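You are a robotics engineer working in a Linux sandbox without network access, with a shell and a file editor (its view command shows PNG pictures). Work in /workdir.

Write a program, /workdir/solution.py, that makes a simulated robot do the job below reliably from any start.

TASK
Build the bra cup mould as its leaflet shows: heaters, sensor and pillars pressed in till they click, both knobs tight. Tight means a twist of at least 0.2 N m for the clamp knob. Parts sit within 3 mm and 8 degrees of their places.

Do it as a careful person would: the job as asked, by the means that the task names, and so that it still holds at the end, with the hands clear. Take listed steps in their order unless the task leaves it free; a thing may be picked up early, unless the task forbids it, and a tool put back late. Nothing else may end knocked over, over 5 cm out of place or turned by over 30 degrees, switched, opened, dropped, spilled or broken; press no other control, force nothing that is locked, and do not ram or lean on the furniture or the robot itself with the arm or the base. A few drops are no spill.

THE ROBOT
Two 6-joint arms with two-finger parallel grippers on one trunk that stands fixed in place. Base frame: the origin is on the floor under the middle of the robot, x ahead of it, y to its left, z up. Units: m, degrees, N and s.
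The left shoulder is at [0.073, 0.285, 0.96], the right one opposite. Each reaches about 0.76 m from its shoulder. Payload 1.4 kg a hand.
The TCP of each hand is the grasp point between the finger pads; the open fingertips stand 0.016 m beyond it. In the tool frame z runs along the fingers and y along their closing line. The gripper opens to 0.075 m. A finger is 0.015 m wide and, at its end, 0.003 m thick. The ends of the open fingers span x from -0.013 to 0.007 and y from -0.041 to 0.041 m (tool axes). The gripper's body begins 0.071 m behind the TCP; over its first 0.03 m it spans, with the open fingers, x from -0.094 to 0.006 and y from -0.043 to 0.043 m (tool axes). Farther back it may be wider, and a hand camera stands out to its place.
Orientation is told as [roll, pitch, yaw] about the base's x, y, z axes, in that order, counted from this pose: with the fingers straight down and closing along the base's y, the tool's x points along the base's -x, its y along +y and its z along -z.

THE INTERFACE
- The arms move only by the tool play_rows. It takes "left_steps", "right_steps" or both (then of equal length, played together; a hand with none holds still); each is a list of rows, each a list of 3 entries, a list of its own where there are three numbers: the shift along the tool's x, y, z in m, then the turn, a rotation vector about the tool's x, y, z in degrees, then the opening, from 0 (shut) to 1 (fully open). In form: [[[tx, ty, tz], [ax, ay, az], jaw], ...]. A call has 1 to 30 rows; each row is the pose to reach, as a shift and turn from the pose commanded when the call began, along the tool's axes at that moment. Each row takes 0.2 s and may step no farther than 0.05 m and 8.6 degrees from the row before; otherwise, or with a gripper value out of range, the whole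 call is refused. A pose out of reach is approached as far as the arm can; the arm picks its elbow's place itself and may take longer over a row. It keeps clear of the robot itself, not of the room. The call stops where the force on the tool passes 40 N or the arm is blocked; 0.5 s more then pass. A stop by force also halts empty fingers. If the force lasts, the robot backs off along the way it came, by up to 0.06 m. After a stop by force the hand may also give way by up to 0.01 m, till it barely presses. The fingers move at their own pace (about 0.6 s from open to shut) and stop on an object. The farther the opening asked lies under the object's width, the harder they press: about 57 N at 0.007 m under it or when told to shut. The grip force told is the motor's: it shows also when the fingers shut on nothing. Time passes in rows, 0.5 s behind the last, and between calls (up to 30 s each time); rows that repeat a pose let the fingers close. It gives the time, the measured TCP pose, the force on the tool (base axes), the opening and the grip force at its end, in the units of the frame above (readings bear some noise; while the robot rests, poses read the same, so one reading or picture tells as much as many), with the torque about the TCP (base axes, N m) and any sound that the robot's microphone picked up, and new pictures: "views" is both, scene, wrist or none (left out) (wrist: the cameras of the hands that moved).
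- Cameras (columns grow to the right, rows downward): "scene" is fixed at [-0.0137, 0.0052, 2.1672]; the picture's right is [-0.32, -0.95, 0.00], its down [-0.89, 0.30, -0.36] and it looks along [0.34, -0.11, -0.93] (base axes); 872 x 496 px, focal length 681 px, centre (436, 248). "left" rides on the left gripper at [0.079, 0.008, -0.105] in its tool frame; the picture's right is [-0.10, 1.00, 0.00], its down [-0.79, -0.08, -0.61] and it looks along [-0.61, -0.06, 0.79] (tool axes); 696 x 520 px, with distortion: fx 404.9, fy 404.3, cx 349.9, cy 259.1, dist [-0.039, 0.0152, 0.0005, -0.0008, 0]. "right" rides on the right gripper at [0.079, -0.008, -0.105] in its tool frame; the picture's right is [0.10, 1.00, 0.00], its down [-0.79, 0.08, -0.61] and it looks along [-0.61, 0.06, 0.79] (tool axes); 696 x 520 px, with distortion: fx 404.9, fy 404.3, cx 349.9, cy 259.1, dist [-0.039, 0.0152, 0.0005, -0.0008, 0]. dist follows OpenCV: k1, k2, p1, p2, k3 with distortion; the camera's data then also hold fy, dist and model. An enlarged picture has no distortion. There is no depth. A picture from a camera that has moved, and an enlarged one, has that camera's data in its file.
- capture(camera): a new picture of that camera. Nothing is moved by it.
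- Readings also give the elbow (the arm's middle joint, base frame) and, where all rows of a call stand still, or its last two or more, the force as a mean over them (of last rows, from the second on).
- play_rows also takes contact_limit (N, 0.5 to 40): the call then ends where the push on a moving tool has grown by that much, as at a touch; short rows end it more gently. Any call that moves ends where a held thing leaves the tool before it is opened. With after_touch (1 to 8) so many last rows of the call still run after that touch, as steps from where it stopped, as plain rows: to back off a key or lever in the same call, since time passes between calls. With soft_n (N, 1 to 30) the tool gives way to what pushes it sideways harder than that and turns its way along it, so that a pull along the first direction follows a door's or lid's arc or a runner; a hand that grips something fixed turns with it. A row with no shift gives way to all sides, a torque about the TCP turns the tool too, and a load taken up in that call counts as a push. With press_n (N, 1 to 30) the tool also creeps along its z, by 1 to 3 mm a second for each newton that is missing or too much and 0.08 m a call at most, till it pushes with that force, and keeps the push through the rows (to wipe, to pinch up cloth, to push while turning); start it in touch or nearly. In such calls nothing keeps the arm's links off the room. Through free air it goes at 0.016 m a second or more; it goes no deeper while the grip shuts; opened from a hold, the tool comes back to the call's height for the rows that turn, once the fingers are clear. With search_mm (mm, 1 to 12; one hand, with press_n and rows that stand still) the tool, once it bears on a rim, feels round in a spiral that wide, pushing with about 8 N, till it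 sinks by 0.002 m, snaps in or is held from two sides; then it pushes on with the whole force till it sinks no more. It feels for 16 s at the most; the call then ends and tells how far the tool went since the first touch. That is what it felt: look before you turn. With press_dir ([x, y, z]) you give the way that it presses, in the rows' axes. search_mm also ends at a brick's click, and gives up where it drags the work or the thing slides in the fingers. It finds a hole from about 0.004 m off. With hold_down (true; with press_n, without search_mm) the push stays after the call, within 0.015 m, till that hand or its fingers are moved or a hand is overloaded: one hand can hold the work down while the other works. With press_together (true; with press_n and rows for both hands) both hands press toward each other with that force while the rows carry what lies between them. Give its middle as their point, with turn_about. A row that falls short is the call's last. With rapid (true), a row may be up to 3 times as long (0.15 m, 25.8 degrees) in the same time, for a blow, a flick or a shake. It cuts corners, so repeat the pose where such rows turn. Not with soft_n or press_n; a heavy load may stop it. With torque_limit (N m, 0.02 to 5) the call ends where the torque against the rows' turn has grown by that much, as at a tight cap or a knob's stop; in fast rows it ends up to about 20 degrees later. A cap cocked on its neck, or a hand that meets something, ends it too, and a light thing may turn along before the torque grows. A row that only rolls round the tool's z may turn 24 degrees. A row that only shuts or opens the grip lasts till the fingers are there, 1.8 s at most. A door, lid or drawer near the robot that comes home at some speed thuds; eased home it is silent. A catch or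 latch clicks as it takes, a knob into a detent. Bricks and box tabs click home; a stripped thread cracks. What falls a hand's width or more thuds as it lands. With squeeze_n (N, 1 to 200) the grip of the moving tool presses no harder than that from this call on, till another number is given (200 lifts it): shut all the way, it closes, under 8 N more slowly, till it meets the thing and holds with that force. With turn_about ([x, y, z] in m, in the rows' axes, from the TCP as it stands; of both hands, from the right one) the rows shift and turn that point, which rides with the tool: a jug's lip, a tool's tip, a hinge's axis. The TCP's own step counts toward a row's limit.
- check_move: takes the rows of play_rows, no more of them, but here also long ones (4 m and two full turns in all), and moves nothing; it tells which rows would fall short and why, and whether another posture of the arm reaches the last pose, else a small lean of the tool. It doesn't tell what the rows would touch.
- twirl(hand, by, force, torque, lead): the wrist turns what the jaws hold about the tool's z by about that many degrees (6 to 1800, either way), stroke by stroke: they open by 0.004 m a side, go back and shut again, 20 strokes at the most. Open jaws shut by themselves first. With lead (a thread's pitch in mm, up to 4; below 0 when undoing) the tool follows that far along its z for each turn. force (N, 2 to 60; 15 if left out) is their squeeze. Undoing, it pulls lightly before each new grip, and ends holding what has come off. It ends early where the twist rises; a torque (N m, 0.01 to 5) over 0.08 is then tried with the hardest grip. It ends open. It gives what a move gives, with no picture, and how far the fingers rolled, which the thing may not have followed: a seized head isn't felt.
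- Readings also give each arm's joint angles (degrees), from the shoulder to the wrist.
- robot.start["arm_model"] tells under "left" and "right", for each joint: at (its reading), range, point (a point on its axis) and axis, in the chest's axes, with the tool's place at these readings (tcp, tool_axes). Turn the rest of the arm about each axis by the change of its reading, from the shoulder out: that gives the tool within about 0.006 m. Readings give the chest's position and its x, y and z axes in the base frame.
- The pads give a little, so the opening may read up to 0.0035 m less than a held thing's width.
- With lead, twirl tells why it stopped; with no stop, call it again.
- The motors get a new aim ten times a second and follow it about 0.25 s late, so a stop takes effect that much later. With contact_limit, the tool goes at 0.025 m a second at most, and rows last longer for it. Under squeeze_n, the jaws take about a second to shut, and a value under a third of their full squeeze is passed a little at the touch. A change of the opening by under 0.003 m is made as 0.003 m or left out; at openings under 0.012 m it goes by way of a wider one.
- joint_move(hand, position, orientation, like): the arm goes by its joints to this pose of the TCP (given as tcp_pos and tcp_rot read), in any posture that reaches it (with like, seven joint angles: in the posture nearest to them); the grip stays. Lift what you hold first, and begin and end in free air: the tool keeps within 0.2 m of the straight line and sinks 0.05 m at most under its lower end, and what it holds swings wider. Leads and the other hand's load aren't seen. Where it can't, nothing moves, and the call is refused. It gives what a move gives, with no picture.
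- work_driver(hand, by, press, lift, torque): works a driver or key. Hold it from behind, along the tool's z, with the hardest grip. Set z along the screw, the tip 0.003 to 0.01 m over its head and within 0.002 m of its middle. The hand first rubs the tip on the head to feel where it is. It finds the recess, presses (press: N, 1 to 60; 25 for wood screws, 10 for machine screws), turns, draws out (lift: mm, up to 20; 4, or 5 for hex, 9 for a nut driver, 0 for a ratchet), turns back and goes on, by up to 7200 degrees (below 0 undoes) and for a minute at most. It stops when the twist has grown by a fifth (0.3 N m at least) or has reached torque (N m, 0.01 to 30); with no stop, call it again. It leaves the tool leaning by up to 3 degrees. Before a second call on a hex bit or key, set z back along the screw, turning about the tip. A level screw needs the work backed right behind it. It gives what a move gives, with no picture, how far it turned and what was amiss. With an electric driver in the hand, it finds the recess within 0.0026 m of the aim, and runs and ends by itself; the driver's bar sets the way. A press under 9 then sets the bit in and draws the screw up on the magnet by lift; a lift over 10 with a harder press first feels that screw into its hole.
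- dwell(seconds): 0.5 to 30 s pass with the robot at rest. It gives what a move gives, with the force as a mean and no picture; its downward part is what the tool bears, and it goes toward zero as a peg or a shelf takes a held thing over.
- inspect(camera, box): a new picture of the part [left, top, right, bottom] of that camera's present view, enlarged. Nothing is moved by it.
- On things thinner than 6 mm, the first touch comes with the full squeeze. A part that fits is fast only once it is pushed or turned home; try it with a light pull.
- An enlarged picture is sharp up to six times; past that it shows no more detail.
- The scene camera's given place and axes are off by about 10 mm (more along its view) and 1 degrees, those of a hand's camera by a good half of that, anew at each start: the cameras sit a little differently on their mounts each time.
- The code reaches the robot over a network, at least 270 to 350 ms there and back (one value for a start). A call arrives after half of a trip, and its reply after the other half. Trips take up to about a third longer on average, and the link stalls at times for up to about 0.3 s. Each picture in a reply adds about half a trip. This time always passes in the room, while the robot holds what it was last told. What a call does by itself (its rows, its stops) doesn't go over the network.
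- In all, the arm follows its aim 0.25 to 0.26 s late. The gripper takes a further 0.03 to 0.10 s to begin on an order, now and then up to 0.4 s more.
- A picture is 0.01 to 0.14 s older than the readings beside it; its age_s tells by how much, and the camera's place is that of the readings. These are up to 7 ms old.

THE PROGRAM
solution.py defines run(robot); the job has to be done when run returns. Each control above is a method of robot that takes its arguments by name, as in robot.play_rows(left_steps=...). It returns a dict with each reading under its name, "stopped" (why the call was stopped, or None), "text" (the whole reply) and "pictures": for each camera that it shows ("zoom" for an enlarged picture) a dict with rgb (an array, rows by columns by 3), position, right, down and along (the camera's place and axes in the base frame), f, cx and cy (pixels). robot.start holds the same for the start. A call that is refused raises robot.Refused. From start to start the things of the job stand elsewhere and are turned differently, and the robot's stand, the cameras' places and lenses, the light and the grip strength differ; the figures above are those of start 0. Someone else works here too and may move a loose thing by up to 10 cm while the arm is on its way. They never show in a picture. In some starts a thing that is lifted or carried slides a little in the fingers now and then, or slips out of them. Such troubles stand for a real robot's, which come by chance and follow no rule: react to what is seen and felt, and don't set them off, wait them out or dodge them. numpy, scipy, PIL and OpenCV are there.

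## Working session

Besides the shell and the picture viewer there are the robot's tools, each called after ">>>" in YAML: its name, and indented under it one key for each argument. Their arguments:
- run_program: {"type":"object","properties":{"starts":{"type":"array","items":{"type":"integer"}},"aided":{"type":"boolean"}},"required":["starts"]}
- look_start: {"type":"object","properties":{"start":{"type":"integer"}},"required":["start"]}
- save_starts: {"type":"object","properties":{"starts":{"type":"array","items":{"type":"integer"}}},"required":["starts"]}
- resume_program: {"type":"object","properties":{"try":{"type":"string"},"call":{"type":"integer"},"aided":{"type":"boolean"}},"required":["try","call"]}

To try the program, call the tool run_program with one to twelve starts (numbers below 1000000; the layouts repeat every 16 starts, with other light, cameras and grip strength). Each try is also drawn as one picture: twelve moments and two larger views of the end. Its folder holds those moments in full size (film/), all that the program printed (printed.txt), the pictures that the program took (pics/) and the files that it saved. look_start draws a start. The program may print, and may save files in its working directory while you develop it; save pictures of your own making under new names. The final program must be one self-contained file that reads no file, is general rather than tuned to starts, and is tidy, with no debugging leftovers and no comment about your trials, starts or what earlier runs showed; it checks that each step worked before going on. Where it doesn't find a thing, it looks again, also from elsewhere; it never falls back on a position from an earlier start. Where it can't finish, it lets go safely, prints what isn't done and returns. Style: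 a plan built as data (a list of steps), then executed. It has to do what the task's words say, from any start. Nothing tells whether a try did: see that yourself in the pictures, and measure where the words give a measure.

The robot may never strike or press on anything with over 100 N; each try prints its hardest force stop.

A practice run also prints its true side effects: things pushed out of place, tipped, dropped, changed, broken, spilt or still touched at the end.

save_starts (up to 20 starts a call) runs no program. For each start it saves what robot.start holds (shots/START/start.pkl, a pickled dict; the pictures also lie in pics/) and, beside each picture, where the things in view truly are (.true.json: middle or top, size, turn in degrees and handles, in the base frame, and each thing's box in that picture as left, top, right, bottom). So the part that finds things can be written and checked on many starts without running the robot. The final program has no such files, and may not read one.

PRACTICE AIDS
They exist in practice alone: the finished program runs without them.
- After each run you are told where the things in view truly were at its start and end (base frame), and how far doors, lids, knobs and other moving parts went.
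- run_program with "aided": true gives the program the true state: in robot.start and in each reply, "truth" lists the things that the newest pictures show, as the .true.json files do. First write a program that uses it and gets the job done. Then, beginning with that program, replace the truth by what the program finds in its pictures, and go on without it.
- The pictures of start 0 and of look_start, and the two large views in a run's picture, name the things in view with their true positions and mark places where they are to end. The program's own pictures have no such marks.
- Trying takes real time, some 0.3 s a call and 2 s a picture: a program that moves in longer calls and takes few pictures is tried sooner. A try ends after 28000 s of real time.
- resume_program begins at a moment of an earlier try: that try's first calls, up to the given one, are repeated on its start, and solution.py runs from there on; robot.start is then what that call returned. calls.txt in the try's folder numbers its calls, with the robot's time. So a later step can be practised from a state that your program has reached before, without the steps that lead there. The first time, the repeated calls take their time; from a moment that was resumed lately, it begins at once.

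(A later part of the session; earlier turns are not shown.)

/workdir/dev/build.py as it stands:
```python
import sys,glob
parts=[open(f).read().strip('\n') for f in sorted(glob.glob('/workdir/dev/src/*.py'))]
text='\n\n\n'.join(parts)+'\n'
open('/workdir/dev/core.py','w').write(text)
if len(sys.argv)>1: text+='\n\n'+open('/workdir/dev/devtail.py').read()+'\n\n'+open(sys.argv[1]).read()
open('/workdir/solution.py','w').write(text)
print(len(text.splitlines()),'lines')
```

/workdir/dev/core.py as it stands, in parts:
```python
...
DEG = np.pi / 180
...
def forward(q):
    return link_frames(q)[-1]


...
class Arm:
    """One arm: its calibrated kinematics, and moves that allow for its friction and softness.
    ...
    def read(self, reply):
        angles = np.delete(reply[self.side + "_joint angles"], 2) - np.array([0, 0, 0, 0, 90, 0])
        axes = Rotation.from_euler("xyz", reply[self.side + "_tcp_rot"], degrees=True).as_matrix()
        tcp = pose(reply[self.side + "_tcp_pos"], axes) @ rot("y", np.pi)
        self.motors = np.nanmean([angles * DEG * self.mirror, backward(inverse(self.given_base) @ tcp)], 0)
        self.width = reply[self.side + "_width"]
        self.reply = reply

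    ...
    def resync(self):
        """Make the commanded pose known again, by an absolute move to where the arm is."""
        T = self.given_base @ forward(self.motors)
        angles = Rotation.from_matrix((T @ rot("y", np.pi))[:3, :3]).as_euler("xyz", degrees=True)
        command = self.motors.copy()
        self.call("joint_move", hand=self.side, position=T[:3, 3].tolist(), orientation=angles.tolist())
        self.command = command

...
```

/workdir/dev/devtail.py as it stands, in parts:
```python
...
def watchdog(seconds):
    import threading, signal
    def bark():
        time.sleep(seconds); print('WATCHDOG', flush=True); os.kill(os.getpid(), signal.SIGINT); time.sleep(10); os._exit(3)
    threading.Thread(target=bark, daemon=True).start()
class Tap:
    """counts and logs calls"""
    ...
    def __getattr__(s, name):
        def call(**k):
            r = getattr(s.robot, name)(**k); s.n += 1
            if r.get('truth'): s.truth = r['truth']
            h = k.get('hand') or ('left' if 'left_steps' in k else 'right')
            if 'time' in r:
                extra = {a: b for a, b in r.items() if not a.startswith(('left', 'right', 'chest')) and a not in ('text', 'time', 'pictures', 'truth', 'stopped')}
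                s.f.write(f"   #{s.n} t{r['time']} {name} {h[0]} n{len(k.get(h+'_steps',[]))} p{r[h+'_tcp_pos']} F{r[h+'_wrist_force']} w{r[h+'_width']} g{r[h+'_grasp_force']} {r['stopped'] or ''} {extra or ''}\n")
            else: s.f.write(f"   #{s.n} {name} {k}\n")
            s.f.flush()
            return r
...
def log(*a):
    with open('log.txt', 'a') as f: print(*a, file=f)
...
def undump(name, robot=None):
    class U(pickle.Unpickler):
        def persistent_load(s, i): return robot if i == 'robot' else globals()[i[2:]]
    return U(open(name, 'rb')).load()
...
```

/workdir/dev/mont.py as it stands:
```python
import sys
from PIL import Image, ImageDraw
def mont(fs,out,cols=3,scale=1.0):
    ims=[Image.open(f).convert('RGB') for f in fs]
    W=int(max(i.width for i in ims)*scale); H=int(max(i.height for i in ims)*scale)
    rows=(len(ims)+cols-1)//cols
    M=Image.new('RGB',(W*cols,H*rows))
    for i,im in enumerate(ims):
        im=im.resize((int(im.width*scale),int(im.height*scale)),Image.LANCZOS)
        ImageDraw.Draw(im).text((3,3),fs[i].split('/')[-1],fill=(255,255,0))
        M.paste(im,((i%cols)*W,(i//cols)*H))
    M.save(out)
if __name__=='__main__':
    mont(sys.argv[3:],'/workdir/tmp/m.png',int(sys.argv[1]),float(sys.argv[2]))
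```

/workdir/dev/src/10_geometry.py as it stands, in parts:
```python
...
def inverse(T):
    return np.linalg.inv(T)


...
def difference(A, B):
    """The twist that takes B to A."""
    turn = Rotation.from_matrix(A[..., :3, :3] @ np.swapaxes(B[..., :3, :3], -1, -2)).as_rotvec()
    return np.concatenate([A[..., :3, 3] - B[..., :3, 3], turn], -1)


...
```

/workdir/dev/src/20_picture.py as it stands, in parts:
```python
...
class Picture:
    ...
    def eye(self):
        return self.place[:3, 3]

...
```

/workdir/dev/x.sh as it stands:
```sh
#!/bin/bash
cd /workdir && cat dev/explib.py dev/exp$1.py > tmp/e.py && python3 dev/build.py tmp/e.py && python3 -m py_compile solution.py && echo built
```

>>> run_program:
  starts: [0,3,5,6,8,9,10,11,12,13,14,15]
  aided: true

```text
start 0: the program ran to its end; ended at 207 s after 75 calls; force stops 0; side effects: none; picture: runs/018_start0/film.png
truly, at the start (base frame, m): die spring middle [0.323, -0.084, 0.763], turned 53.0 degrees; die spring middle [0.608, -0.129, 0.763], turned -62.0 degrees; die spring middle [0.396, -0.47, 0.763], turned -11.0 degrees; die spring middle [0.476, -0.676, 0.763], turned 38.0 degrees; cup die middle [0.377, 0.274, 0.769], turned -96.0 degrees; cup die middle [0.336, 0.057, 0.77], turned -179.0 degrees; clamp frame middle [0.55, 0.125, 0.766], turned -90.0 degrees; guide pillar middle [0.573, -0.387, 0.787], turned -100.0 degrees; guide pillar middle [0.565, -0.436, 0.787], turned -100.0 degrees; guide pillar middle [0.557, -0.486, 0.787], turned -100.0 degrees; guide pillar middle [0.548, -0.535, 0.787], turned -100.0 degrees; heater cartridge middle [0.3, -0.511, 0.748], turned -29.0 degrees; heater cartridge middle [0.377, -0.376, 0.748], turned 174.0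 degrees; heater cartridge middle [0.748, -0.465, 0.748], turned -130.0 degrees; heater cartridge middle [0.678, -0.613, 0.748], turned 131.0 degrees; heat sensor middle [0.703, -0.492, 0.746], turned 175.0 degrees
truly, at the end (base frame, m): die spring middle [0.323, -0.084, 0.763], turned 53.0 degrees; die spring middle [0.608, -0.129, 0.763], turned -62.0 degrees; die spring middle [0.396, -0.47, 0.763], turned -11.0 degrees; die spring middle [0.476, -0.676, 0.763], turned 38.0 degrees; cup die middle [0.377, 0.274, 0.769], turned -96.0 degrees; cup die middle [0.336, 0.057, 0.77], turned -179.0 degrees; clamp frame middle [0.55, 0.125, 0.766], turned -90.0 degrees; guide pillar middle [0.573, -0.387, 0.787], turned -100.0 degrees; guide pillar middle [0.565, -0.436, 0.787], turned -100.0 degrees; guide pillar middle [0.557, -0.486, 0.787], turned -100.0 degrees; guide pillar middle [0.548, -0.535, 0.787], turned -100.0 degrees; heater cartridge middle [0.377, -0.376, 0.748], turned 174.0 degrees; heater cartridge middle [0.748, -0.465, 0.748], turned -130.0 degrees; heater cartridge middle [0.678, -0.613, 0.748], turned 131.0 degrees; heat sensor middle [0.703, -0.492, 0.746], turned 175.0 degrees; clamp knob middle [0.355, -0.235, 0.747], turned 21.0 degrees
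checkpoint 75

start 3: the program ran to its end; ended at 214 s after 76 calls; force stops 0; side effects: none; picture: runs/018_start3/film.png
truly, at the start (base frame, m): die spring middle [0.426, -0.501, 0.763], turned 33.0 degrees; die spring middle [0.356, -0.33, 0.763], turned 55.0 degrees; die spring middle [0.696, -0.52, 0.763], turned -4.0 degrees; die spring middle [0.383, -0.251, 0.763], turned 96.0 degrees; cup die middle [0.327, 0.232, 0.78], turned -92.0 degrees; cup die middle [0.323, 0.092, 0.78], turned -92.0 degrees; clamp frame middle [0.591, 0.331, 0.766], turned -21.0 degrees; guide pillar middle [0.58, -0.285, 0.787], turned -90.0 degrees; guide pillar middle [0.58, -0.335, 0.787], turned -90.0 degrees; guide pillar middle [0.58, -0.385, 0.787], turned -90.0 degrees; guide pillar middle [0.58, -0.435, 0.787], turned -90.0 degrees; heater cartridge middle [0.443, -0.435, 0.748], turned -171.0 degrees; heater cartridge middle [0.373, -0.077, 0.748], turned 149.0 degrees; heater cartridge middle [0.733, -0.447, 0.748], turned 133.0 degrees; heater cartridge middle [0.675, -0.323, 0.748], turned 5.0 degrees; heat sensor middle [0.325, -0.458, 0.746], turned 55.0 degrees
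truly, at the end (base frame, m): die spring middle [0.426, -0.501, 0.763], turned 33.0 degrees; die spring middle [0.356, -0.33, 0.763], turned 55.0 degrees; die spring middle [0.696, -0.52, 0.763], turned -4.0 degrees; die spring middle [0.383, -0.251, 0.763], turned 96.0 degrees; cup die middle [0.327, 0.232, 0.78], turned -92.0 degrees; cup die middle [0.323, 0.092, 0.78], turned -92.0 degrees; clamp frame middle [0.591, 0.331, 0.766], turned -21.0 degrees; guide pillar middle [0.58, -0.285, 0.787], turned -90.0 degrees; guide pillar middle [0.58, -0.335, 0.787], turned -90.0 degrees; guide pillar middle [0.58, -0.385, 0.787], turned -90.0 degrees; guide pillar middle [0.58, -0.435, 0.787], turned -90.0 degrees; heater cartridge middle [0.443, -0.435, 0.748], turned -171.0 degrees; heater cartridge middle [0.373, -0.077, 0.748], turned 149.0 degrees; heater cartridge middle [0.733, -0.447, 0.748], turned 133.0 degrees; heater cartridge middle [0.675, -0.323, 0.748], turned 5.0 degrees; clamp knob middle [0.448, -0.371, 0.747], turned 87.0 degrees
checkpoint 76

start 5: the program crashed; ended at 165 s after 83 calls; force stops 0; side effects: none; picture: runs/018_start5/film.png
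truly, at the start (base frame, m): die spring middle [0.351, -0.407, 0.763], turned 136.0 degrees; die spring middle [0.598, -0.678, 0.763], turned 114.0 degrees; die spring middle [0.369, -0.175, 0.763], turned 51.0 degrees; die spring middle [0.371, -0.499, 0.763], turned -9.0 degrees; cup die middle [0.311, 0.242, 0.77], turned 72.0 degrees; cup die middle [0.3, 0.021, 0.771], turned -23.0 degrees; clamp frame middle [0.572, 0.223, 0.765], turned 83.0 degrees; guide pillar middle [0.542, -0.405, 0.787], turned -89.0 degrees; guide pillar middle [0.542, -0.455, 0.787], turned -89.0 degrees; guide pillar middle [0.542, -0.505, 0.787], turned -89.0 degrees; guide pillar middle [0.543, -0.555, 0.787], turned -89.0 degrees; heater cartridge middle [0.409, -0.531, 0.748], turned 5.0 degrees; heater cartridge middle [0.342, -0.455, 0.748], turned 108.0 degrees; heater cartridge middle [0.333, -0.254, 0.748], turned -146.0 degrees; heater cartridge middle [0.304, -0.322, 0.748], turned -135.0 degrees; heat sensor middle [0.38, -0.64, 0.746], turned 4.0 degrees
truly, at the end (base frame, m): die spring middle [0.351, -0.407, 0.763], turned 136.0 degrees; die spring middle [0.598, -0.678, 0.763], turned 114.0 degrees; die spring middle [0.369, -0.175, 0.763], turned 51.0 degrees; die spring middle [0.371, -0.499, 0.763], turned -9.0 degrees; cup die middle [0.311, 0.242, 0.77], turned 72.0 degrees; cup die middle [0.3, 0.021, 0.771], turned -23.0 degrees; clamp frame middle [0.572, 0.223, 0.765], turned 83.0 degrees; guide pillar middle [0.542, -0.405, 0.787], turned -89.0 degrees; guide pillar middle [0.542, -0.455, 0.787], turned -89.0 degrees; guide pillar middle [0.542, -0.505, 0.787], turned -89.0 degrees; guide pillar middle [0.543, -0.555, 0.787], turned -89.0 degrees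; heater cartridge middle [0.409, -0.531, 0.748], turned 5.0 degrees; heater cartridge middle [0.342, -0.455, 0.748], turned 108.0 degrees; heater cartridge middle [0.304, -0.322, 0.748], turned -135.0 degrees; heat sensor middle [0.38, -0.64, 0.746], turned 4.0 degrees; clamp knob middle [0.356, -0.585, 0.747], turned 156.0 degrees
Traceback (most recent call last):
  File "solution.py", line 903, in run
    B.calibrate(a, 8, [0.36, 0.33, 0.3, 0.28, 0.26])
    ~~~~~~~~~~~^^^^^^^^^^^^^^^^^^^^^^^^^^^^^^^^^^^^^
  File "solution.py", line 807, in calibrate
    raise Trouble(f"the {arm.side} camera does not make out the plate")
<run_path>.Trouble: the left camera does not make out the plate

start 6: the program ran to its end; ended at 191 s after 72 calls; force stops 0; side effects: none; picture: runs/018_start6/film.png
truly, at the start (base frame, m): die spring middle [0.336, -0.289, 0.763], turned 168.0 degrees; die spring middle [0.269, -0.31, 0.763], turned -16.0 degrees; die spring middle [0.282, 0.018, 0.763], turned 12.0 degrees; die spring middle [0.483, -0.552, 0.763], turned 78.0 degrees; cup die middle [0.324, 0.423, 0.77], turned 8.0 degrees; cup die middle [0.324, 0.188, 0.78], turned -83.0 degrees; clamp frame middle [0.566, 0.376, 0.766], turned -17.0 degrees; guide pillar middle [0.495, -0.238, 0.787], turned -97.0 degrees; guide pillar middle [0.489, -0.288, 0.787], turned -97.0 degrees; guide pillar middle [0.482, -0.337, 0.787], turned -97.0 degrees; guide pillar middle [0.476, -0.387, 0.787], turned -97.0 degrees; heater cartridge middle [0.241, -0.254, 0.748], turned 41.0 degrees; heater cartridge middle [0.648, -0.284, 0.748], turned 3.0 degrees; heater cartridge middle [0.283, -0.047, 0.748], turned -167.0 degrees; heater cartridge middle [0.315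, -0.108, 0.748], turned 149.0 degrees; heat sensor middle [0.588, -0.283, 0.746], turned -47.0 degrees
truly, at the end (base frame, m): die spring middle [0.336, -0.289, 0.763], turned 168.0 degrees; die spring middle [0.269, -0.31, 0.763], turned -16.0 degrees; die spring middle [0.483, -0.552, 0.763], turned 78.0 degrees; cup die middle [0.324, 0.423, 0.77], turned 8.0 degrees; cup die middle [0.324, 0.188, 0.78], turned -83.0 degrees; clamp frame middle [0.566, 0.376, 0.766], turned -17.0 degrees; guide pillar middle [0.495, -0.238, 0.787], turned -97.0 degrees; guide pillar middle [0.489, -0.288, 0.787], turned -97.0 degrees; guide pillar middle [0.482, -0.337, 0.787], turned -97.0 degrees; guide pillar middle [0.476, -0.387, 0.787], turned -97.0 degrees; heater cartridge middle [0.241, -0.254, 0.748], turned 41.0 degrees; heater cartridge middle [0.648, -0.284, 0.748], turned 3.0 degrees; heater cartridge middle [0.283, -0.047, 0.748], turned -167.0 degrees; heater cartridge middle [0.315, -0.108, 0.748], turned 149.0 degrees; heat sensor middle [0.588, -0.283, 0.746], turned -47.0 degrees; clamp knob middle [0.261, -0.119, 0.747], turned -101.0 degrees
checkpoint 72

start 8: the program ran to its end; ended at 197 s after 73 calls; force stops 0; side effects: none; picture: runs/018_start8/film.png
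truly, at the start (base frame, m): die spring middle [0.658, -0.437, 0.763], turned -73.0 degrees; die spring middle [0.329, 0.086, 0.763], turned 64.0 degrees; die spring middle [0.345, -0.052, 0.763], turned -165.0 degrees; die spring middle [0.378, -0.414, 0.763], turned 5.0 degrees; cup die middle [0.295, 0.561, 0.77], turned -159.0 degrees; cup die middle [0.334, 0.222, 0.77], turned 6.0 degrees; clamp frame middle [0.533, 0.364, 0.766], turned -90.0 degrees; guide pillar middle [0.58, -0.135, 0.787], turned -90.0 degrees; guide pillar middle [0.58, -0.185, 0.787], turned -90.0 degrees; guide pillar middle [0.58, -0.235, 0.787], turned -90.0 degrees; guide pillar middle [0.58, -0.285, 0.787], turned -90.0 degrees; heater cartridge middle [0.697, -0.195, 0.748], turned -139.0 degrees; heater cartridge middle [0.62, -0.139, 0.748], turned -8.0 degrees; heater cartridge middle [0.365, -0.352, 0.748], turned 175.0 degrees; heater cartridge middle [0.43, -0.124, 0.748], turned -159.0 degrees; heat sensor middle [0.417, -0.182, 0.746], turned -110.0 degrees
truly, at the end (base frame, m): die spring middle [0.658, -0.437, 0.763], turned -73.0 degrees; die spring middle [0.329, 0.086, 0.763], turned 64.0 degrees; die spring middle [0.345, -0.052, 0.763], turned -165.0 degrees; die spring middle [0.378, -0.414, 0.763], turned 5.0 degrees; cup die middle [0.295, 0.561, 0.77], turned -159.0 degrees; cup die middle [0.334, 0.222, 0.77], turned 6.0 degrees; clamp frame middle [0.533, 0.364, 0.766], turned -90.0 degrees; guide pillar middle [0.58, -0.135, 0.787], turned -90.0 degrees; guide pillar middle [0.58, -0.185, 0.787], turned -90.0 degrees; guide pillar middle [0.58, -0.235, 0.787], turned -90.0 degrees; guide pillar middle [0.58, -0.285, 0.787], turned -90.0 degrees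; heater cartridge middle [0.697, -0.195, 0.748], turned -139.0 degrees; heater cartridge middle [0.62, -0.139, 0.748], turned -8.0 degrees; heater cartridge middle [0.365, -0.352, 0.748], turned 175.0 degrees; heater cartridge middle [0.43, -0.124, 0.748], turned -159.0 degrees; heat sensor middle [0.417, -0.182, 0.746], turned -110.0 degrees
checkpoint 73

start 9: the program ran to its end; ended at 202 s after 76 calls; force stops 0; side effects: none; picture: runs/018_start9/film.png
truly, at the start (base frame, m): die spring middle [0.448, -0.502, 0.763], turned 6.0 degrees; die spring middle [0.424, -0.321, 0.763], turned 25.0 degrees; die spring middle [0.752, -0.446, 0.763], turned 146.0 degrees; die spring middle [0.415, -0.66, 0.763], turned 41.0 degrees; cup die middle [0.405, 0.244, 0.77], turned -40.0 degrees; cup die middle [0.469, 0.091, 0.78], turned -94.0 degrees; clamp frame middle [0.637, 0.13, 0.766], turned -95.0 degrees; guide pillar middle [0.67, -0.374, 0.787], turned -89.0 degrees; guide pillar middle [0.671, -0.424, 0.787], turned -89.0 degrees; guide pillar middle [0.672, -0.474, 0.787], turned -89.0 degrees; guide pillar middle [0.673, -0.524, 0.787], turned -89.0 degrees; heater cartridge middle [0.449, -0.46, 0.748], turned 72.0 degrees; heater cartridge middle [0.527, -0.561, 0.748], turned -63.0 degrees; heater cartridge middle [0.434, -0.599, 0.748], turned -152.0 degrees; heater cartridge middle [0.721, -0.385, 0.748], turned 158.0 degrees; heat sensor middle [0.515, -0.478, 0.746], turned -20.0 degrees
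truly, at the end (base frame, m): die spring middle [0.448, -0.502, 0.763], turned 6.0 degrees; die spring middle [0.424, -0.321, 0.763], turned 25.0 degrees; die spring middle [0.752, -0.446, 0.763], turned 146.0 degrees; die spring middle [0.415, -0.66, 0.763], turned 41.0 degrees; cup die middle [0.405, 0.244, 0.77], turned -40.0 degrees; cup die middle [0.469, 0.091, 0.78], turned -94.0 degrees; clamp frame middle [0.637, 0.13, 0.766], turned -95.0 degrees; guide pillar middle [0.67, -0.374, 0.787], turned -89.0 degrees; guide pillar middle [0.671, -0.424, 0.787], turned -89.0 degrees; guide pillar middle [0.672, -0.474, 0.787], turned -89.0 degrees; guide pillar middle [0.673, -0.524, 0.787], turned -89.0 degrees; heater cartridge middle [0.449, -0.46, 0.748], turned 72.0 degrees; heater cartridge middle [0.527, -0.561, 0.748], turned -63.0 degrees; heater cartridge middle [0.434, -0.599, 0.748], turned -152.0 degrees; heater cartridge middle [0.721, -0.385, 0.748], turned 158.0 degrees; heat sensor middle [0.515, -0.478, 0.746], turned -20.0 degrees
checkpoint 76

start 10: the program ran to its end; ended at 199 s after 72 calls; force stops 0; side effects: none; picture: runs/018_start10/film.png
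truly, at the start (base frame, m): die spring middle [0.641, -0.46, 0.763], turned 113.0 degrees; die spring middle [0.272, -0.397, 0.763], turned 110.0 degrees; die spring middle [0.279, -0.195, 0.763], turned 133.0 degrees; die spring middle [0.316, -0.355, 0.763], turned 108.0 degrees; cup die middle [0.323, 0.36, 0.77], turned 60.0 degrees; cup die middle [0.266, -0.027, 0.768], turned -106.0 degrees; clamp frame middle [0.486, 0.26, 0.766], turned -86.0 degrees; guide pillar middle [0.499, -0.272, 0.787], turned -83.0 degrees; guide pillar middle [0.505, -0.322, 0.787], turned -83.0 degrees; guide pillar middle [0.511, -0.372, 0.787], turned -83.0 degrees; guide pillar middle [0.516, -0.421, 0.787], turned -83.0 degrees; heater cartridge middle [0.404, -0.386, 0.748], turned -175.0 degrees; heater cartridge middle [0.364, -0.285, 0.748], turned -48.0 degrees; heater cartridge middle [0.249, -0.13, 0.748], turned -156.0 degrees; heater cartridge middle [0.606, -0.381, 0.748], turned 12.0 degrees; heat sensor middle [0.584, -0.552, 0.746], turned 101.0 degrees
truly, at the end (base frame, m): die spring middle [0.641, -0.46, 0.763], turned 113.0 degrees; die spring middle [0.272, -0.397, 0.763], turned 110.0 degrees; die spring middle [0.279, -0.195, 0.763], turned 133.0 degrees; die spring middle [0.316, -0.355, 0.763], turned 108.0 degrees; cup die middle [0.323, 0.36, 0.77], turned 60.0 degrees; cup die middle [0.266, -0.027, 0.768], turned -106.0 degrees; clamp frame middle [0.486, 0.26, 0.766], turned -86.0 degrees; guide pillar middle [0.499, -0.272, 0.787], turned -83.0 degrees; guide pillar middle [0.505, -0.322, 0.787], turned -83.0 degrees; guide pillar middle [0.511, -0.372, 0.787], turned -83.0 degrees; guide pillar middle [0.516, -0.421, 0.787], turned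 -83.0 degrees; heater cartridge middle [0.404, -0.386, 0.748], turned -175.0 degrees; heater cartridge middle [0.364, -0.285, 0.748], turned -48.0 degrees; heater cartridge middle [0.249, -0.13, 0.748], turned -156.0 degrees; heater cartridge middle [0.606, -0.381, 0.748], turned 12.0 degrees; heat sensor middle [0.584, -0.552, 0.746], turned 101.0 degrees
checkpoint 72

start 11: the program ran to its end; ended at 191 s after 72 calls; force stops 0; side effects: none; picture: runs/018_start11/film.png
truly, at the start (base frame, m): die spring middle [0.359, -0.219, 0.763], turned -40.0 degrees; die spring middle [0.264, -0.188, 0.763], turned 155.0 degrees; die spring middle [0.354, -0.049, 0.763], turned 101.0 degrees; die spring middle [0.685, -0.268, 0.763], turned 27.0 degrees; cup die middle [0.33, 0.476, 0.769], turned -172.0 degrees; cup die middle [0.32, 0.063, 0.768], turned -117.0 degrees; clamp frame middle [0.526, 0.367, 0.766], turned -95.0 degrees; guide pillar middle [0.58, -0.185, 0.787], turned -90.0 degrees; guide pillar middle [0.58, -0.235, 0.787], turned -90.0 degrees; guide pillar middle [0.58, -0.285, 0.787], turned -90.0 degrees; guide pillar middle [0.58, -0.335, 0.787], turned -90.0 degrees; heater cartridge middle [0.443, -0.387, 0.748], turned 126.0 degrees; heater cartridge middle [0.421, -0.243, 0.748], turned 40.0 degrees; heater cartridge middle [0.51, -0.422, 0.748], turned -87.0 degrees; heater cartridge middle [0.653, -0.209, 0.748], turned 176.0 degrees; heat sensor middle [0.305, -0.272, 0.746], turned 9.0 degrees
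truly, at the end (base frame, m): die spring middle [0.359, -0.219, 0.763], turned -40.0 degrees; die spring middle [0.264, -0.188, 0.763], turned 155.0 degrees; die spring middle [0.354, -0.049, 0.763], turned 101.0 degrees; die spring middle [0.685, -0.268, 0.763], turned 27.0 degrees; cup die middle [0.33, 0.476, 0.769], turned -172.0 degrees; cup die middle [0.32, 0.063, 0.768], turned -117.0 degrees; clamp frame middle [0.526, 0.367, 0.766], turned -95.0 degrees; guide pillar middle [0.58, -0.185, 0.787], turned -90.0 degrees; guide pillar middle [0.58, -0.235, 0.787], turned -90.0 degrees; guide pillar middle [0.58, -0.285, 0.787], turned -90.0 degrees; guide pillar middle [0.58, -0.335, 0.787], turned -90.0 degrees; heater cartridge middle [0.443, -0.387, 0.748], turned 126.0 degrees; heater cartridge middle [0.421, -0.243, 0.748], turned 40.0 degrees; heater cartridge middle [0.51, -0.422, 0.748], turned -87.0 degrees; heater cartridge middle [0.653, -0.209, 0.748], turned 176.0 degrees; heat sensor middle [0.305, -0.272, 0.746], turned 9.0 degrees
checkpoint 72

start 12: the program ran to its end; ended at 196 s after 76 calls; force stops 0; side effects: none; picture: runs/018_start12/film.png
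truly, at the start (base frame, m): die spring middle [0.303, -0.01, 0.763], turned 175.0 degrees; die spring middle [0.425, -0.278, 0.763], turned 94.0 degrees; die spring middle [0.435, -0.367, 0.763], turned -43.0 degrees; die spring middle [0.409, -0.497, 0.763], turned -153.0 degrees; cup die middle [0.338, 0.331, 0.78], turned -84.0 degrees; cup die middle [0.354, 0.192, 0.78], turned -84.0 degrees; clamp frame middle [0.582, 0.326, 0.765], turned -168.0 degrees; guide pillar middle [0.588, -0.276, 0.787], turned -91.0 degrees; guide pillar middle [0.587, -0.326, 0.787], turned -91.0 degrees; guide pillar middle [0.586, -0.376, 0.787], turned -91.0 degrees; guide pillar middle [0.585, -0.426, 0.787], turned -91.0 degrees; heater cartridge middle [0.374, -0.56, 0.748], turned 110.0 degrees; heater cartridge middle [0.329, -0.468, 0.748], turned 58.0 degrees; heater cartridge middle [0.731, -0.404, 0.748], turned 117.0 degrees; heater cartridge middle [0.378, -0.335, 0.748], turned 63.0 degrees; heat sensor middle [0.567, -0.535, 0.746], turned 103.0 degrees
truly, at the end (base frame, m): die spring middle [0.303, -0.01, 0.763], turned 175.0 degrees; die spring middle [0.425, -0.278, 0.763], turned 94.0 degrees; die spring middle [0.435, -0.367, 0.763], turned -43.0 degrees; die spring middle [0.409, -0.497, 0.763], turned -153.0 degrees; cup die middle [0.338, 0.331, 0.78], turned -84.0 degrees; cup die middle [0.354, 0.192, 0.78], turned -84.0 degrees; clamp frame middle [0.582, 0.326, 0.765], turned -168.0 degrees; guide pillar middle [0.588, -0.276, 0.787], turned -91.0 degrees; guide pillar middle [0.587, -0.326, 0.787], turned -91.0 degrees; guide pillar middle [0.586, -0.376, 0.787], turned -91.0 degrees; guide pillar middle [0.585, -0.426, 0.787], turned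 -91.0 degrees; heater cartridge middle [0.374, -0.56, 0.748], turned 110.0 degrees; heater cartridge middle [0.329, -0.468, 0.748], turned 58.0 degrees; heater cartridge middle [0.731, -0.404, 0.748], turned 117.0 degrees; heater cartridge middle [0.378, -0.335, 0.748], turned 63.0 degrees; heat sensor middle [0.567, -0.535, 0.746], turned 103.0 degrees
checkpoint 76

start 13: the program ran to its end; ended at 200 s after 75 calls; force stops 0; side effects: none; picture: runs/018_start13/film.png
truly, at the start (base frame, m): die spring middle [0.342, -0.397, 0.763], turned -179.0 degrees; die spring middle [0.613, -0.398, 0.763], turned 108.0 degrees; die spring middle [0.263, -0.427, 0.763], turned -54.0 degrees; die spring middle [0.378, -0.316, 0.763], turned 125.0 degrees; cup die middle [0.254, 0.343, 0.771], turned 87.0 degrees; cup die middle [0.267, 0.024, 0.768], turned -114.0 degrees; clamp frame middle [0.474, 0.259, 0.766], turned -94.0 degrees; guide pillar middle [0.524, -0.282, 0.787], turned -90.0 degrees; guide pillar middle [0.524, -0.332, 0.787], turned -90.0 degrees; guide pillar middle [0.524, -0.382, 0.787], turned -90.0 degrees; guide pillar middle [0.525, -0.432, 0.787], turned -90.0 degrees; heater cartridge middle [0.343, -0.444, 0.748], turned -104.0 degrees; heater cartridge middle [0.309, -0.107, 0.748], turned -39.0 degrees; heater cartridge middle [0.51, -0.56, 0.748], turned 134.0 degrees; heater cartridge middle [0.324, -0.243, 0.748], turned 158.0 degrees; heat sensor middle [0.676, -0.402, 0.746], turned -30.0 degrees
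truly, at the end (base frame, m): die spring middle [0.342, -0.397, 0.763], turned -179.0 degrees; die spring middle [0.613, -0.398, 0.763], turned 108.0 degrees; die spring middle [0.263, -0.427, 0.763], turned -54.0 degrees; die spring middle [0.378, -0.316, 0.763], turned 125.0 degrees; cup die middle [0.254, 0.343, 0.771], turned 87.0 degrees; cup die middle [0.267, 0.024, 0.768], turned -114.0 degrees; clamp frame middle [0.474, 0.259, 0.766], turned -94.0 degrees; guide pillar middle [0.524, -0.282, 0.787], turned -90.0 degrees; guide pillar middle [0.524, -0.332, 0.787], turned -90.0 degrees; guide pillar middle [0.524, -0.382, 0.787], turned -90.0 degrees; guide pillar middle [0.525, -0.432, 0.787], turned -90.0 degrees; heater cartridge middle [0.343, -0.444, 0.748], turned -104.0 degrees; heater cartridge middle [0.309, -0.107, 0.748], turned -39.0 degrees; heater cartridge middle [0.51, -0.56, 0.748], turned 134.0 degrees; heat sensor middle [0.676, -0.402, 0.746], turned -30.0 degrees; clamp knob middle [0.306, -0.178, 0.747], turned -132.0 degrees
checkpoint 75

start 14: the program ran to its end; ended at 200 s after 75 calls; force stops 0; side effects: none; picture: runs/018_start14/film.png
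truly, at the start (base frame, m): die spring middle [0.432, -0.051, 0.763], turned 165.0 degrees; die spring middle [0.761, -0.318, 0.763], turned 148.0 degrees; die spring middle [0.412, -0.474, 0.763], turned -124.0 degrees; die spring middle [0.417, -0.285, 0.763], turned 143.0 degrees; cup die middle [0.489, 0.411, 0.77], turned -179.0 degrees; cup die middle [0.395, 0.148, 0.771], turned 39.0 degrees; clamp frame middle [0.65, 0.275, 0.766], turned -90.0 degrees; guide pillar middle [0.68, -0.235, 0.787], turned -90.0 degrees; guide pillar middle [0.68, -0.285, 0.787], turned -90.0 degrees; guide pillar middle [0.68, -0.335, 0.787], turned -90.0 degrees; guide pillar middle [0.68, -0.385, 0.787], turned -90.0 degrees; heater cartridge middle [0.402, -0.139, 0.748], turned 69.0 degrees; heater cartridge middle [0.479, -0.313, 0.748], turned 98.0 degrees; heater cartridge middle [0.512, -0.556, 0.748], turned 178.0 degrees; heater cartridge middle [0.46, -0.194, 0.748], turned 175.0 degrees; heat sensor middle [0.532, -0.323, 0.746], turned -164.0 degrees
truly, at the end (base frame, m): die spring middle [0.432, -0.051, 0.763], turned 165.0 degrees; die spring middle [0.761, -0.318, 0.763], turned 148.0 degrees; die spring middle [0.412, -0.474, 0.763], turned -124.0 degrees; die spring middle [0.417, -0.285, 0.763], turned 143.0 degrees; cup die middle [0.489, 0.411, 0.77], turned -179.0 degrees; cup die middle [0.395, 0.148, 0.771], turned 39.0 degrees; clamp frame middle [0.65, 0.275, 0.766], turned -90.0 degrees; guide pillar middle [0.68, -0.235, 0.787], turned -90.0 degrees; guide pillar middle [0.68, -0.285, 0.787], turned -90.0 degrees; guide pillar middle [0.68, -0.335, 0.787], turned -90.0 degrees; guide pillar middle [0.68, -0.385, 0.787], turned -90.0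 degrees; heater cartridge middle [0.402, -0.139, 0.748], turned 69.0 degrees; heater cartridge middle [0.479, -0.313, 0.748], turned 98.0 degrees; heater cartridge middle [0.512, -0.556, 0.748], turned 178.0 degrees; heater cartridge middle [0.46, -0.194, 0.748], turned 175.0 degrees; heat sensor middle [0.532, -0.323, 0.746], turned -164.0 degrees
checkpoint 75

start 15: the program ran to its end; ended at 212 s after 74 calls; force stops 0; side effects: none; picture: runs/018_start15/film.png
truly, at the start (base frame, m): die spring middle [0.671, -0.299, 0.763], turned -81.0 degrees; die spring middle [0.288, 0.031, 0.763], turned 11.0 degrees; die spring middle [0.253, -0.095, 0.763], turned 34.0 degrees; die spring middle [0.607, -0.3, 0.763], turned 176.0 degrees; cup die middle [0.247, 0.439, 0.77], turned -141.0 degrees; cup die middle [0.237, 0.125, 0.769], turned -80.0 degrees; clamp frame middle [0.519, 0.364, 0.766], turned -1.0 degrees; guide pillar middle [0.53, -0.185, 0.787], turned -90.0 degrees; guide pillar middle [0.53, -0.235, 0.787], turned -90.0 degrees; guide pillar middle [0.53, -0.285, 0.787], turned -90.0 degrees; guide pillar middle [0.53, -0.335, 0.787], turned -90.0 degrees; heater cartridge middle [0.557, -0.068, 0.748], turned -153.0 degrees; heater cartridge middle [0.365, -0.474, 0.748], turned 31.0 degrees; heater cartridge middle [0.368, -0.319, 0.748], turned -109.0 degrees; heater cartridge middle [0.615, -0.446, 0.748], turned 166.0 degrees; heat sensor middle [0.508, -0.144, 0.746], turned -133.0 degrees
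truly, at the end (base frame, m): die spring middle [0.671, -0.299, 0.763], turned -81.0 degrees; die spring middle [0.288, 0.031, 0.763], turned 11.0 degrees; die spring middle [0.253, -0.095, 0.763], turned 34.0 degrees; die spring middle [0.607, -0.3, 0.763], turned 176.0 degrees; cup die middle [0.247, 0.439, 0.77], turned -141.0 degrees; cup die middle [0.237, 0.125, 0.769], turned -80.0 degrees; clamp frame middle [0.519, 0.364, 0.766], turned -1.0 degrees; guide pillar middle [0.53, -0.185, 0.787], turned -90.0 degrees; guide pillar middle [0.53, -0.235, 0.787], turned -90.0 degrees; guide pillar middle [0.53, -0.285, 0.787], turned -90.0 degrees; guide pillar middle [0.53, -0.335, 0.787], turned -90.0 degrees; heater cartridge middle [0.557, -0.068, 0.748], turned -153.0 degrees; heater cartridge middle [0.365, -0.474, 0.748], turned 31.0 degrees; heater cartridge middle [0.368, -0.319, 0.748], turned -109.0 degrees; heater cartridge middle [0.615, -0.446, 0.748], turned 166.0 degrees; heat sensor middle [0.508, -0.144, 0.746], turned -133.0 degrees
checkpoint 74
```

```bash
cd /workdir; for s in 0 3 5 6 8 9 10 11 12 13 14 15; do echo == $s $(grep -c "^right [0-9]" runs/018_start$s/log.txt) $(grep -c "^left [0-9]" runs/018_start$s/log.txt) $(grep "no view\|CHECK" runs/018_start$s/log.txt); grep "^\[" runs/018_start$s/log.txt | cut -c1-170; done
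```

```text
== 0 7 8 CHECKPOINT 75
[ 484.72 -175.45  761.  ] 0.7642995734127614 right [ 0.  -0.  -4.3 -0.4 -1.1 -0. ] [-0.   -0.    0.06  0.75 -2.85  2.39] [-9.   1.6 11.   0.2 -0.   0. ]
[ 484.72 -175.45  761.  ] 0.7642995734127614 left [-15.    3.3  -2.2   0.7  -1.4   0.1] [ 0.59  0.89  0.2  -1.22  0.54  0.37] [-1.8  3.  -0.5  0.3  0.1 -0.1]
== 3 7 8 CHECKPOINT 76
[472.92 -91.13 761.  ] -0.3593107822695716 right [ 0.  -0.  -5.2 -0.1 -0.7 -0. ] [-0.   -0.4   0.48  4.04  1.27 -3.37] [ 3.6 -5.8 -3.3 -0.1  0.4  0. ]
[472.92 -91.13 761.  ] -0.3593107822695716 left [-14.6  -1.    0.8   0.3  -0.5  -0. ] [-0.09  0.23 -0.38  0.12  0.6  -1.97] [-7.2  4.3  9.8 -0.2  0.5 -0.1]
== 5 7 3
[ 477.13 -187.89  761.  ] -0.3116150317935214 right [-0.   0.  -6.9 -0.  -1.2 -0. ] [-0.    0.37 -0.17  3.29  1.34  1.29] [ 0.5 -1.6 -0.8  0.2  0.3  0.1]
== 6 7 8 CHECKPOINT 72
[439.06 -38.13 761.  ] -0.17951189211579271 right [ 0.  -0.  -2.8 -0.  -0.6 -0. ] [-0.   -0.05 -0.32  0.77  0.81 -1.57] [ 1.2 -1.9  3.5 -0.3 -0.   0. ]
[439.06 -38.13 761.  ] -0.17951189211579271 left [ 1.1 -6.  -4.7  0.1 -0.5 -0.1] [-0.53 -0.75  0.09  0.46 -2.23  0.49] [-2.1  0.8 -0.9  0.3 -0.1 -0. ]
== 8 7 8 CHECKPOINT 73
[490.06  66.5  761.  ] 0.4461876868667691 right [ 0.  -0.  -6.8 -0.3  0.1  0. ] [ 0.   -0.96 -1.12  0.57 -0.17  2.23] [ 1.4 -0.7  8.1 -0.3 -0.1  0.1]
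[490.06  66.5  761.  ] 0.4461876868667691 left [ 2.7 -3.2 -4.8  0.2 -1.   0.1] [ 0.45  0.26 -0.42  1.37  0.8   3.72] [-9.  -0.1  4.1  0.2  0.2  0. ]
== 9 7 8 CHECKPOINT 76
[ 594.55 -188.05  761.  ] -0.021813344916416576 right [ 0.  -0.  -2.2 -0.  -0.8 -0. ] [ 0.   -0.3   0.2  -1.35  0.73 -1.19] [-9.6 -2.5 15.  -0.1  0.3  0. ]
[ 594.55 -188.05  761.  ] -0.021813344916416576 left [ 7.7 -2.4 -1.8  0.6 -1.1  0.1] [ 0.4  -0.1   0.3   0.17  1.59  0.74] [-3.1 -0.4  8.3  0.1 -0.3  0. ]
== 10 7 8 CHECKPOINT 72
[451.85 -86.99 761.  ] 0.17698014385746322 right [ 0.  -0.  -4.7  0.1 -1.1  0. ] [ 0.   -0.86  1.09 -3.47  1.16  2.42] [ 5.4 -0.8  1.1  0.3 -0.7  0.1]
[451.85 -86.99 761.  ] 0.17698014385746322 left [ 8.7 -4.1 -3.3  0.5 -0.8  0.1] [ 0.26 -0.78  0.63 -1.07  0.35 -0.4 ] [-1.9  0.8  5.7 -0.   0.2 -0. ]
== 11 7 8 CHECKPOINT 72
[492.08  12.36 761.  ] -0.1871426357716777 right [ 0.  -0.  -3.2 -0.1 -0.2 -0. ] [-0.   -0.77 -0.07 -0.26  0.79  0.55] [ 0.9 -5.8 -0.6  0.3 -0.   0.1]
[492.08  12.36 761.  ] -0.1871426357716777 left [-3.6 -7.5 -2.5  0.3 -0.2  0. ] [ 0.13 -0.83  0.16 -1.57 -0.07  4.84] [ 1.7  4.9  3.8 -0.3  0.1 -0. ]
== 12 7 8 CHECKPOINT 76
[493.63 -93.5  761.  ] -0.6437192311544125 right [-0.   0.  -1.2  0.1 -0.5  0. ] [ 0.   -0.14  0.03 -0.61  2.41 -1.34] [ 3.7  0.1 -6.9  0.3  0.1 -0. ]
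[493.63 -93.5  761.  ] -0.6437192311544125 left [ 1.6 -3.4  2.3  0.4 -1.3 -0.2] [-0.86  1.28 -0.55 -1.07 -0.74  1.1 ] [ 0.   2.2 -2.4 -0.1  0.2 -0. ]
== 13 7 8 CHECKPOINT 75
[420.04 -82.94 761.  ] -0.019761256851733144 right [-0.   0.  -6.5 -0.  -1.1 -0. ] [-0.    0.16  0.22  4.68 -0.56 -0.49] [ 0.   2.9 -2.8  0.5  0.1 -0.1]
[420.04 -82.94 761.  ] -0.019761256851733144 left [-38.6  -1.4  -2.2   0.1  -0.8  -0.1] [-0.31  0.16 -0.72 -3.75 -2.21 -0.06] [ 4.9  1.2 -3.4 -0.2  0.1 -0. ]
== 14 7 8 CHECKPOINT 75
[606.49 -36.71 761.  ] 0.11208218229737793 right [ 0.  -0.   3.3  0.  -0.3  0. ] [ 0.    0.05 -0.45 -3.38  0.95 -1.43] [-1.6 -0.6 -2.9 -0.3  0.1 -0. ]
[606.49 -36.71 761.  ] 0.11208218229737793 left [38.6 -5.3 -9.6  0.5 -1.  -0. ] [-0.11  0.65 -1.95  8.22 -1.95 -0.73] [ 1.1 -2.4  0.5 -0.5 -0.4  0. ]
== 15 7 8 CHECKPOINT 74
[422.78  21.59 761.  ] 0.20435186435849875 right [-0.   0.  -6.8  0.1 -1.3  0. ] [ 0.    0.38  0.04  4.1  -1.42  4.21] [ 3.5 -7.6  0.3  0.1 -0.2  0.2]
[422.78  21.59 761.  ] 0.20435186435849875 left [-18.8   4.4  -3.4   0.1  -0.8  -0. ] [-0.01 -0.14 -0.02 -0.09 -1.42 -2.72] [ 1.7  3.5 -2.8 -0.3  0.  -0.1]
```

```bash
cd /workdir && cat dev/pic.py; ls runs/018_start5/pics | grep left | grep png | tr '\n' ' '; grep "^left" runs/018_start5/log.txt; python3 dev/mont.py 4 0.5 $(ls runs/018_start5/pics/*left.png | sed -n 2,9p)
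```

```text
import sys; sys.path[:0]=['/workdir']
from solution import *
def sheet(items,cols,out='/workdir/tmp/m.png',scale=1.0):
    ims=[]
    for name,im in items:
        im=np.ascontiguousarray(cv2.resize(im,None,fx=scale,fy=scale,interpolation=cv2.INTER_AREA)); cv2.putText(im,name,(3,14),0,0.45,(255,255,0),1); ims.append(im)
    H=max(i.shape[0] for i in ims); W=max(i.shape[1] for i in ims); M=np.zeros((H*((len(ims)+cols-1)//cols),W*cols,3),np.uint8)
    for k,i in enumerate(ims): M[k//cols*H:k//cols*H+i.shape[0],k%cols*W:k%cols*W+i.shape[1]]=i
    cv2.imwrite(out,M[...,::-1])
if __name__=='__main__':
    sheet([(f.split('/')[-1],undump(f).rgb) for f in sys.argv[3:]],int(sys.argv[1]),scale=float(sys.argv[2]))
000_left.png 056_left.png 060_left.png 064_left.png 066_left.png 069_left.png 071_left.png 073_left.png 075_left.png 079_left.png 082_left.png 086_left.png 089_left.png 092_left.png 096_left.png 099_left.png 103_left.png left 0 [ 4.51 -5.17 -7.28 -0.27 -1.09 -1.91]
left 1 [17.4   4.76 16.83 -0.77  0.36  0.21]
left 2 [ 9.84  0.46 14.82 -1.48 -1.59 -0.15]
```

View /workdir/tmp/m.png

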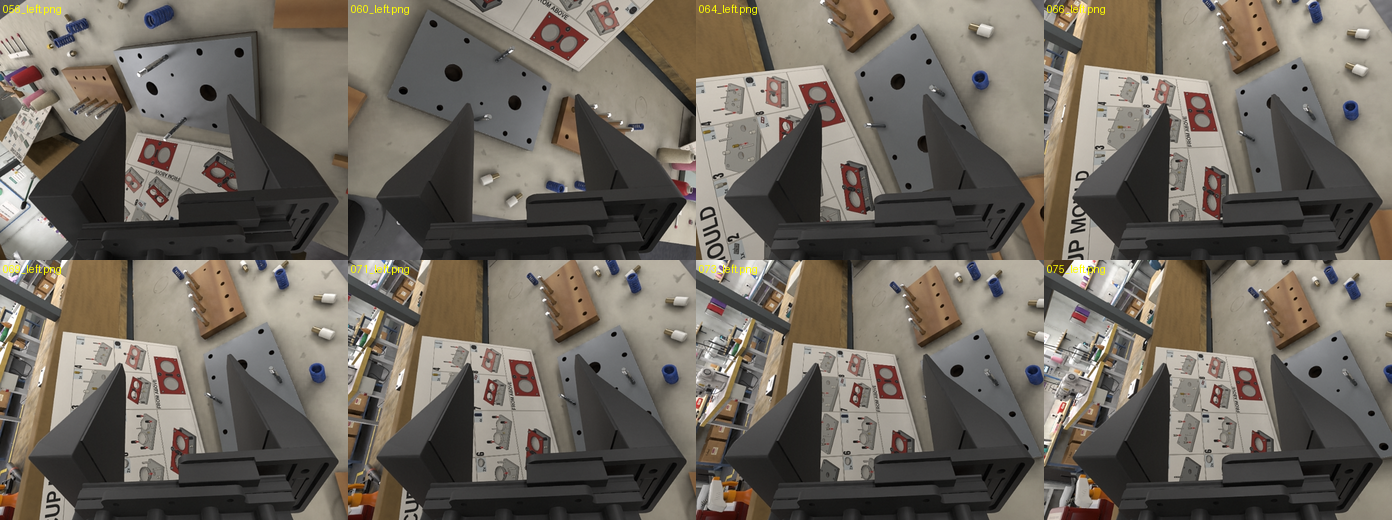

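```bash
cd /workdir && grep " l n" runs/018_start5/log.txt | cut -c1-260 | tail -22
```

```text
   #48 t127.8 play_rows l n17 p[0.4425, -0.1351, 1.0029] F[-1.7, 0.6, -0.4] w0.075 g0.0  
   #50 t129.9 play_rows l n17 p[0.4599, -0.1039, 1.0428] F[1.8, -1.5, -0.9] w0.075 g0.2  
   #52 t131.5 play_rows l n25 p[0.4603, -0.0926, 1.0594] F[3.6, -1.9, 0.1] w0.075 g0.1  
   #54 t133.1 play_rows l n27 p[0.4596, -0.0856, 1.0704] F[4.3, -1.1, 0.2] w0.075 g0.1  
   #56 t134.8 play_rows l n29 p[0.4622, -0.0713, 1.0911] F[2.9, -1.3, 0.0] w0.075 g0.0  
   #58 t136.4 play_rows l n30 p[0.4635, -0.0582, 1.1078] F[1.6, -1.6, -0.2] w0.075 g0.0  
   #60 t138.1 play_rows l n30 p[0.4654, -0.0436, 1.1222] F[1.3, -1.2, 0.9] w0.075 g0.0  
   #61 t139.3 play_rows l n2 p[0.4594, -0.0498, 1.1117] F[-3.7, 0.8, -1.3] w0.075 g0.1  
   #63 t141.1 play_rows l n30 p[0.4628, -0.0264, 1.1398] F[0.5, -0.4, 0.1] w0.075 g0.1  
   #64 t142.3 play_rows l n2 p[0.4575, -0.0344, 1.1285] F[-0.8, 0.4, 0.0] w0.075 g0.1  
   #66 t144.1 play_rows l n30 p[0.4639, -0.0111, 1.1535] F[1.2, -1.0, -0.4] w0.075 g0.1  
   #67 t145.8 play_rows l n4 p[0.4565, -0.0331, 1.1346] F[-1.8, 0.7, -0.8] w0.075 g0.1  
   #69 t147.6 play_rows l n30 p[0.4606, 0.0108, 1.171] F[1.0, -0.7, 0.1] w0.075 g0.0  
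   #70 t148.8 play_rows l n2 p[0.4564, 0.0018, 1.1602] F[-0.8, 0.5, -0.9] w0.075 g0.2  
   #72 t150.4 play_rows l n30 p[0.4605, 0.023, 1.1786] F[0.7, -0.1, 0.3] w0.075 g0.1  
   #73 t152.6 play_rows l n7 p[0.4526, -0.0297, 1.1293] F[-3.1, 1.2, -1.1] w0.075 g0.0  
   #75 t154.6 play_rows l n30 p[0.4408, 0.0584, 1.1981] F[1.4, -0.4, 0.5] w0.075 g0.0  
   #76 t155.7 play_rows l n1 p[0.4402, 0.0548, 1.1897] F[-1.7, 0.8, -0.1] w0.075 g0.0  
   #78 t157.3 play_rows l n30 p[0.441, 0.0683, 1.1972] F[1.4, -0.3, -0.6] w0.075 g0.3  
   #79 t160.6 play_rows l n12 p[0.4382, -0.0322, 1.0968] F[-2.7, 1.2, -1.0] w0.075 g0.1  
   #81 t163.4 play_rows l n30 p[0.3699, 0.1371, 1.2033] F[0.9, -1.8, -0.2] w0.075 g0.1  
   #82 t164.4 play_rows l n1 p[0.372, 0.1322, 1.195] F[-0.6, -0.3, -1.6] w0.075 g0.0  
```

```bash
cd /workdir && python3 - <<'EOF'
p='dev/devtail.py'; s=open(p).read()
a=s.index("                extra = {"); b=s.index("                s.f.write(f\"   #{s.n} t")
s=s[:a]+'''                extra = ' | '.join(l for l in r['text'].split('\\n') if not l.startswith(('left_', 'right_', 'chest', 'time', 'stops so far', 'truth')) and 'joints allow a turn' not in l)[:400]
'''+s[b:]
s=s.replace("{r['stopped'] or ''} {extra or ''}","{extra}")
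open(p,'w').write(s)
EOF
cat > dev/exp8.py <<'EOF'
def run(robot):
    watchdog(300)
    tap = Tap(robot); 
    a = Arm.__new__(Arm); B0 = undump('/workdir/runs/018_start0/cp75.pkl', tap); a = B0.arms['left']; a.errors[:] = 0; a.read(robot.start); a.command = a.motors.copy()
    log('motors', a.motors / DEG); log(robot.start['text'][-600:])
    a.resync(); log('motors', a.motors / DEG)
    for bend in (40, 34, 30, 26, 22, 18):
        q = a.motors.copy(); q[1] += (q[2] - bend * DEG) / 2; q[3] += (q[2] - bend * DEG) / 2; q[2] = bend * DEG
        t = difference(inverse(forward(a.command)) @ forward(q), np.eye(4))
        log(bend, q / DEG, robot.check_move(left_steps=[[t[:3].tolist(), (t[3:] / DEG).tolist(), 1]])['text'][:300])
EOF
dev/x.sh 8
```

```text
901 lines
built
```

>>> resume_program:
  try: "018_start5"
  call: 50
  aided: true

```text
start 5: the program ran to its end; ended at 133 s after 7 calls; force stops 0; side effects: none; picture: runs/019_start5/film.png
truly, at the start (base frame, m): die spring middle [0.351, -0.407, 0.763], turned 136.0 degrees; die spring middle [0.598, -0.678, 0.763], turned 114.0 degrees; die spring middle [0.369, -0.175, 0.763], turned 51.0 degrees; die spring middle [0.371, -0.499, 0.763], turned -9.0 degrees; cup die middle [0.311, 0.242, 0.77], turned 72.0 degrees; cup die middle [0.3, 0.021, 0.771], turned -23.0 degrees; clamp frame middle [0.572, 0.223, 0.765], turned 83.0 degrees; guide pillar middle [0.542, -0.405, 0.787], turned -89.0 degrees; guide pillar middle [0.542, -0.455, 0.787], turned -89.0 degrees; guide pillar middle [0.542, -0.505, 0.787], turned -89.0 degrees; guide pillar middle [0.543, -0.555, 0.787], turned -89.0 degrees; heater cartridge middle [0.409, -0.531, 0.748], turned 5.0 degrees; heater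 cartridge middle [0.342, -0.455, 0.748], turned 108.0 degrees; heater cartridge middle [0.333, -0.254, 0.748], turned -146.0 degrees; heater cartridge middle [0.304, -0.322, 0.748], turned -135.0 degrees; heat sensor middle [0.38, -0.64, 0.746], turned 4.0 degrees
truly, at the end (base frame, m): die spring middle [0.351, -0.407, 0.763], turned 136.0 degrees; die spring middle [0.598, -0.678, 0.763], turned 114.0 degrees; die spring middle [0.369, -0.175, 0.763], turned 51.0 degrees; die spring middle [0.371, -0.499, 0.763], turned -9.0 degrees; cup die middle [0.311, 0.242, 0.77], turned 72.0 degrees; cup die middle [0.3, 0.021, 0.771], turned -23.0 degrees; clamp frame middle [0.572, 0.223, 0.765], turned 83.0 degrees; guide pillar middle [0.542, -0.405, 0.787], turned -89.0 degrees; guide pillar middle [0.542, -0.455, 0.787], turned -89.0 degrees; guide pillar middle [0.542, -0.505, 0.787], turned -89.0 degrees; guide pillar middle [0.543, -0.555, 0.787], turned -89.0 degrees; heater cartridge middle [0.409, -0.531, 0.748], turned 5.0 degrees; heater cartridge middle [0.342, -0.455, 0.748], turned 108.0 degrees; heater cartridge middle [0.333, -0.254, 0.748], turned -146.0 degrees; heater cartridge middle [0.304, -0.322, 0.748], turned -135.0 degrees; heat sensor middle [0.38, -0.64, 0.746], turned 4.0 degrees
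```

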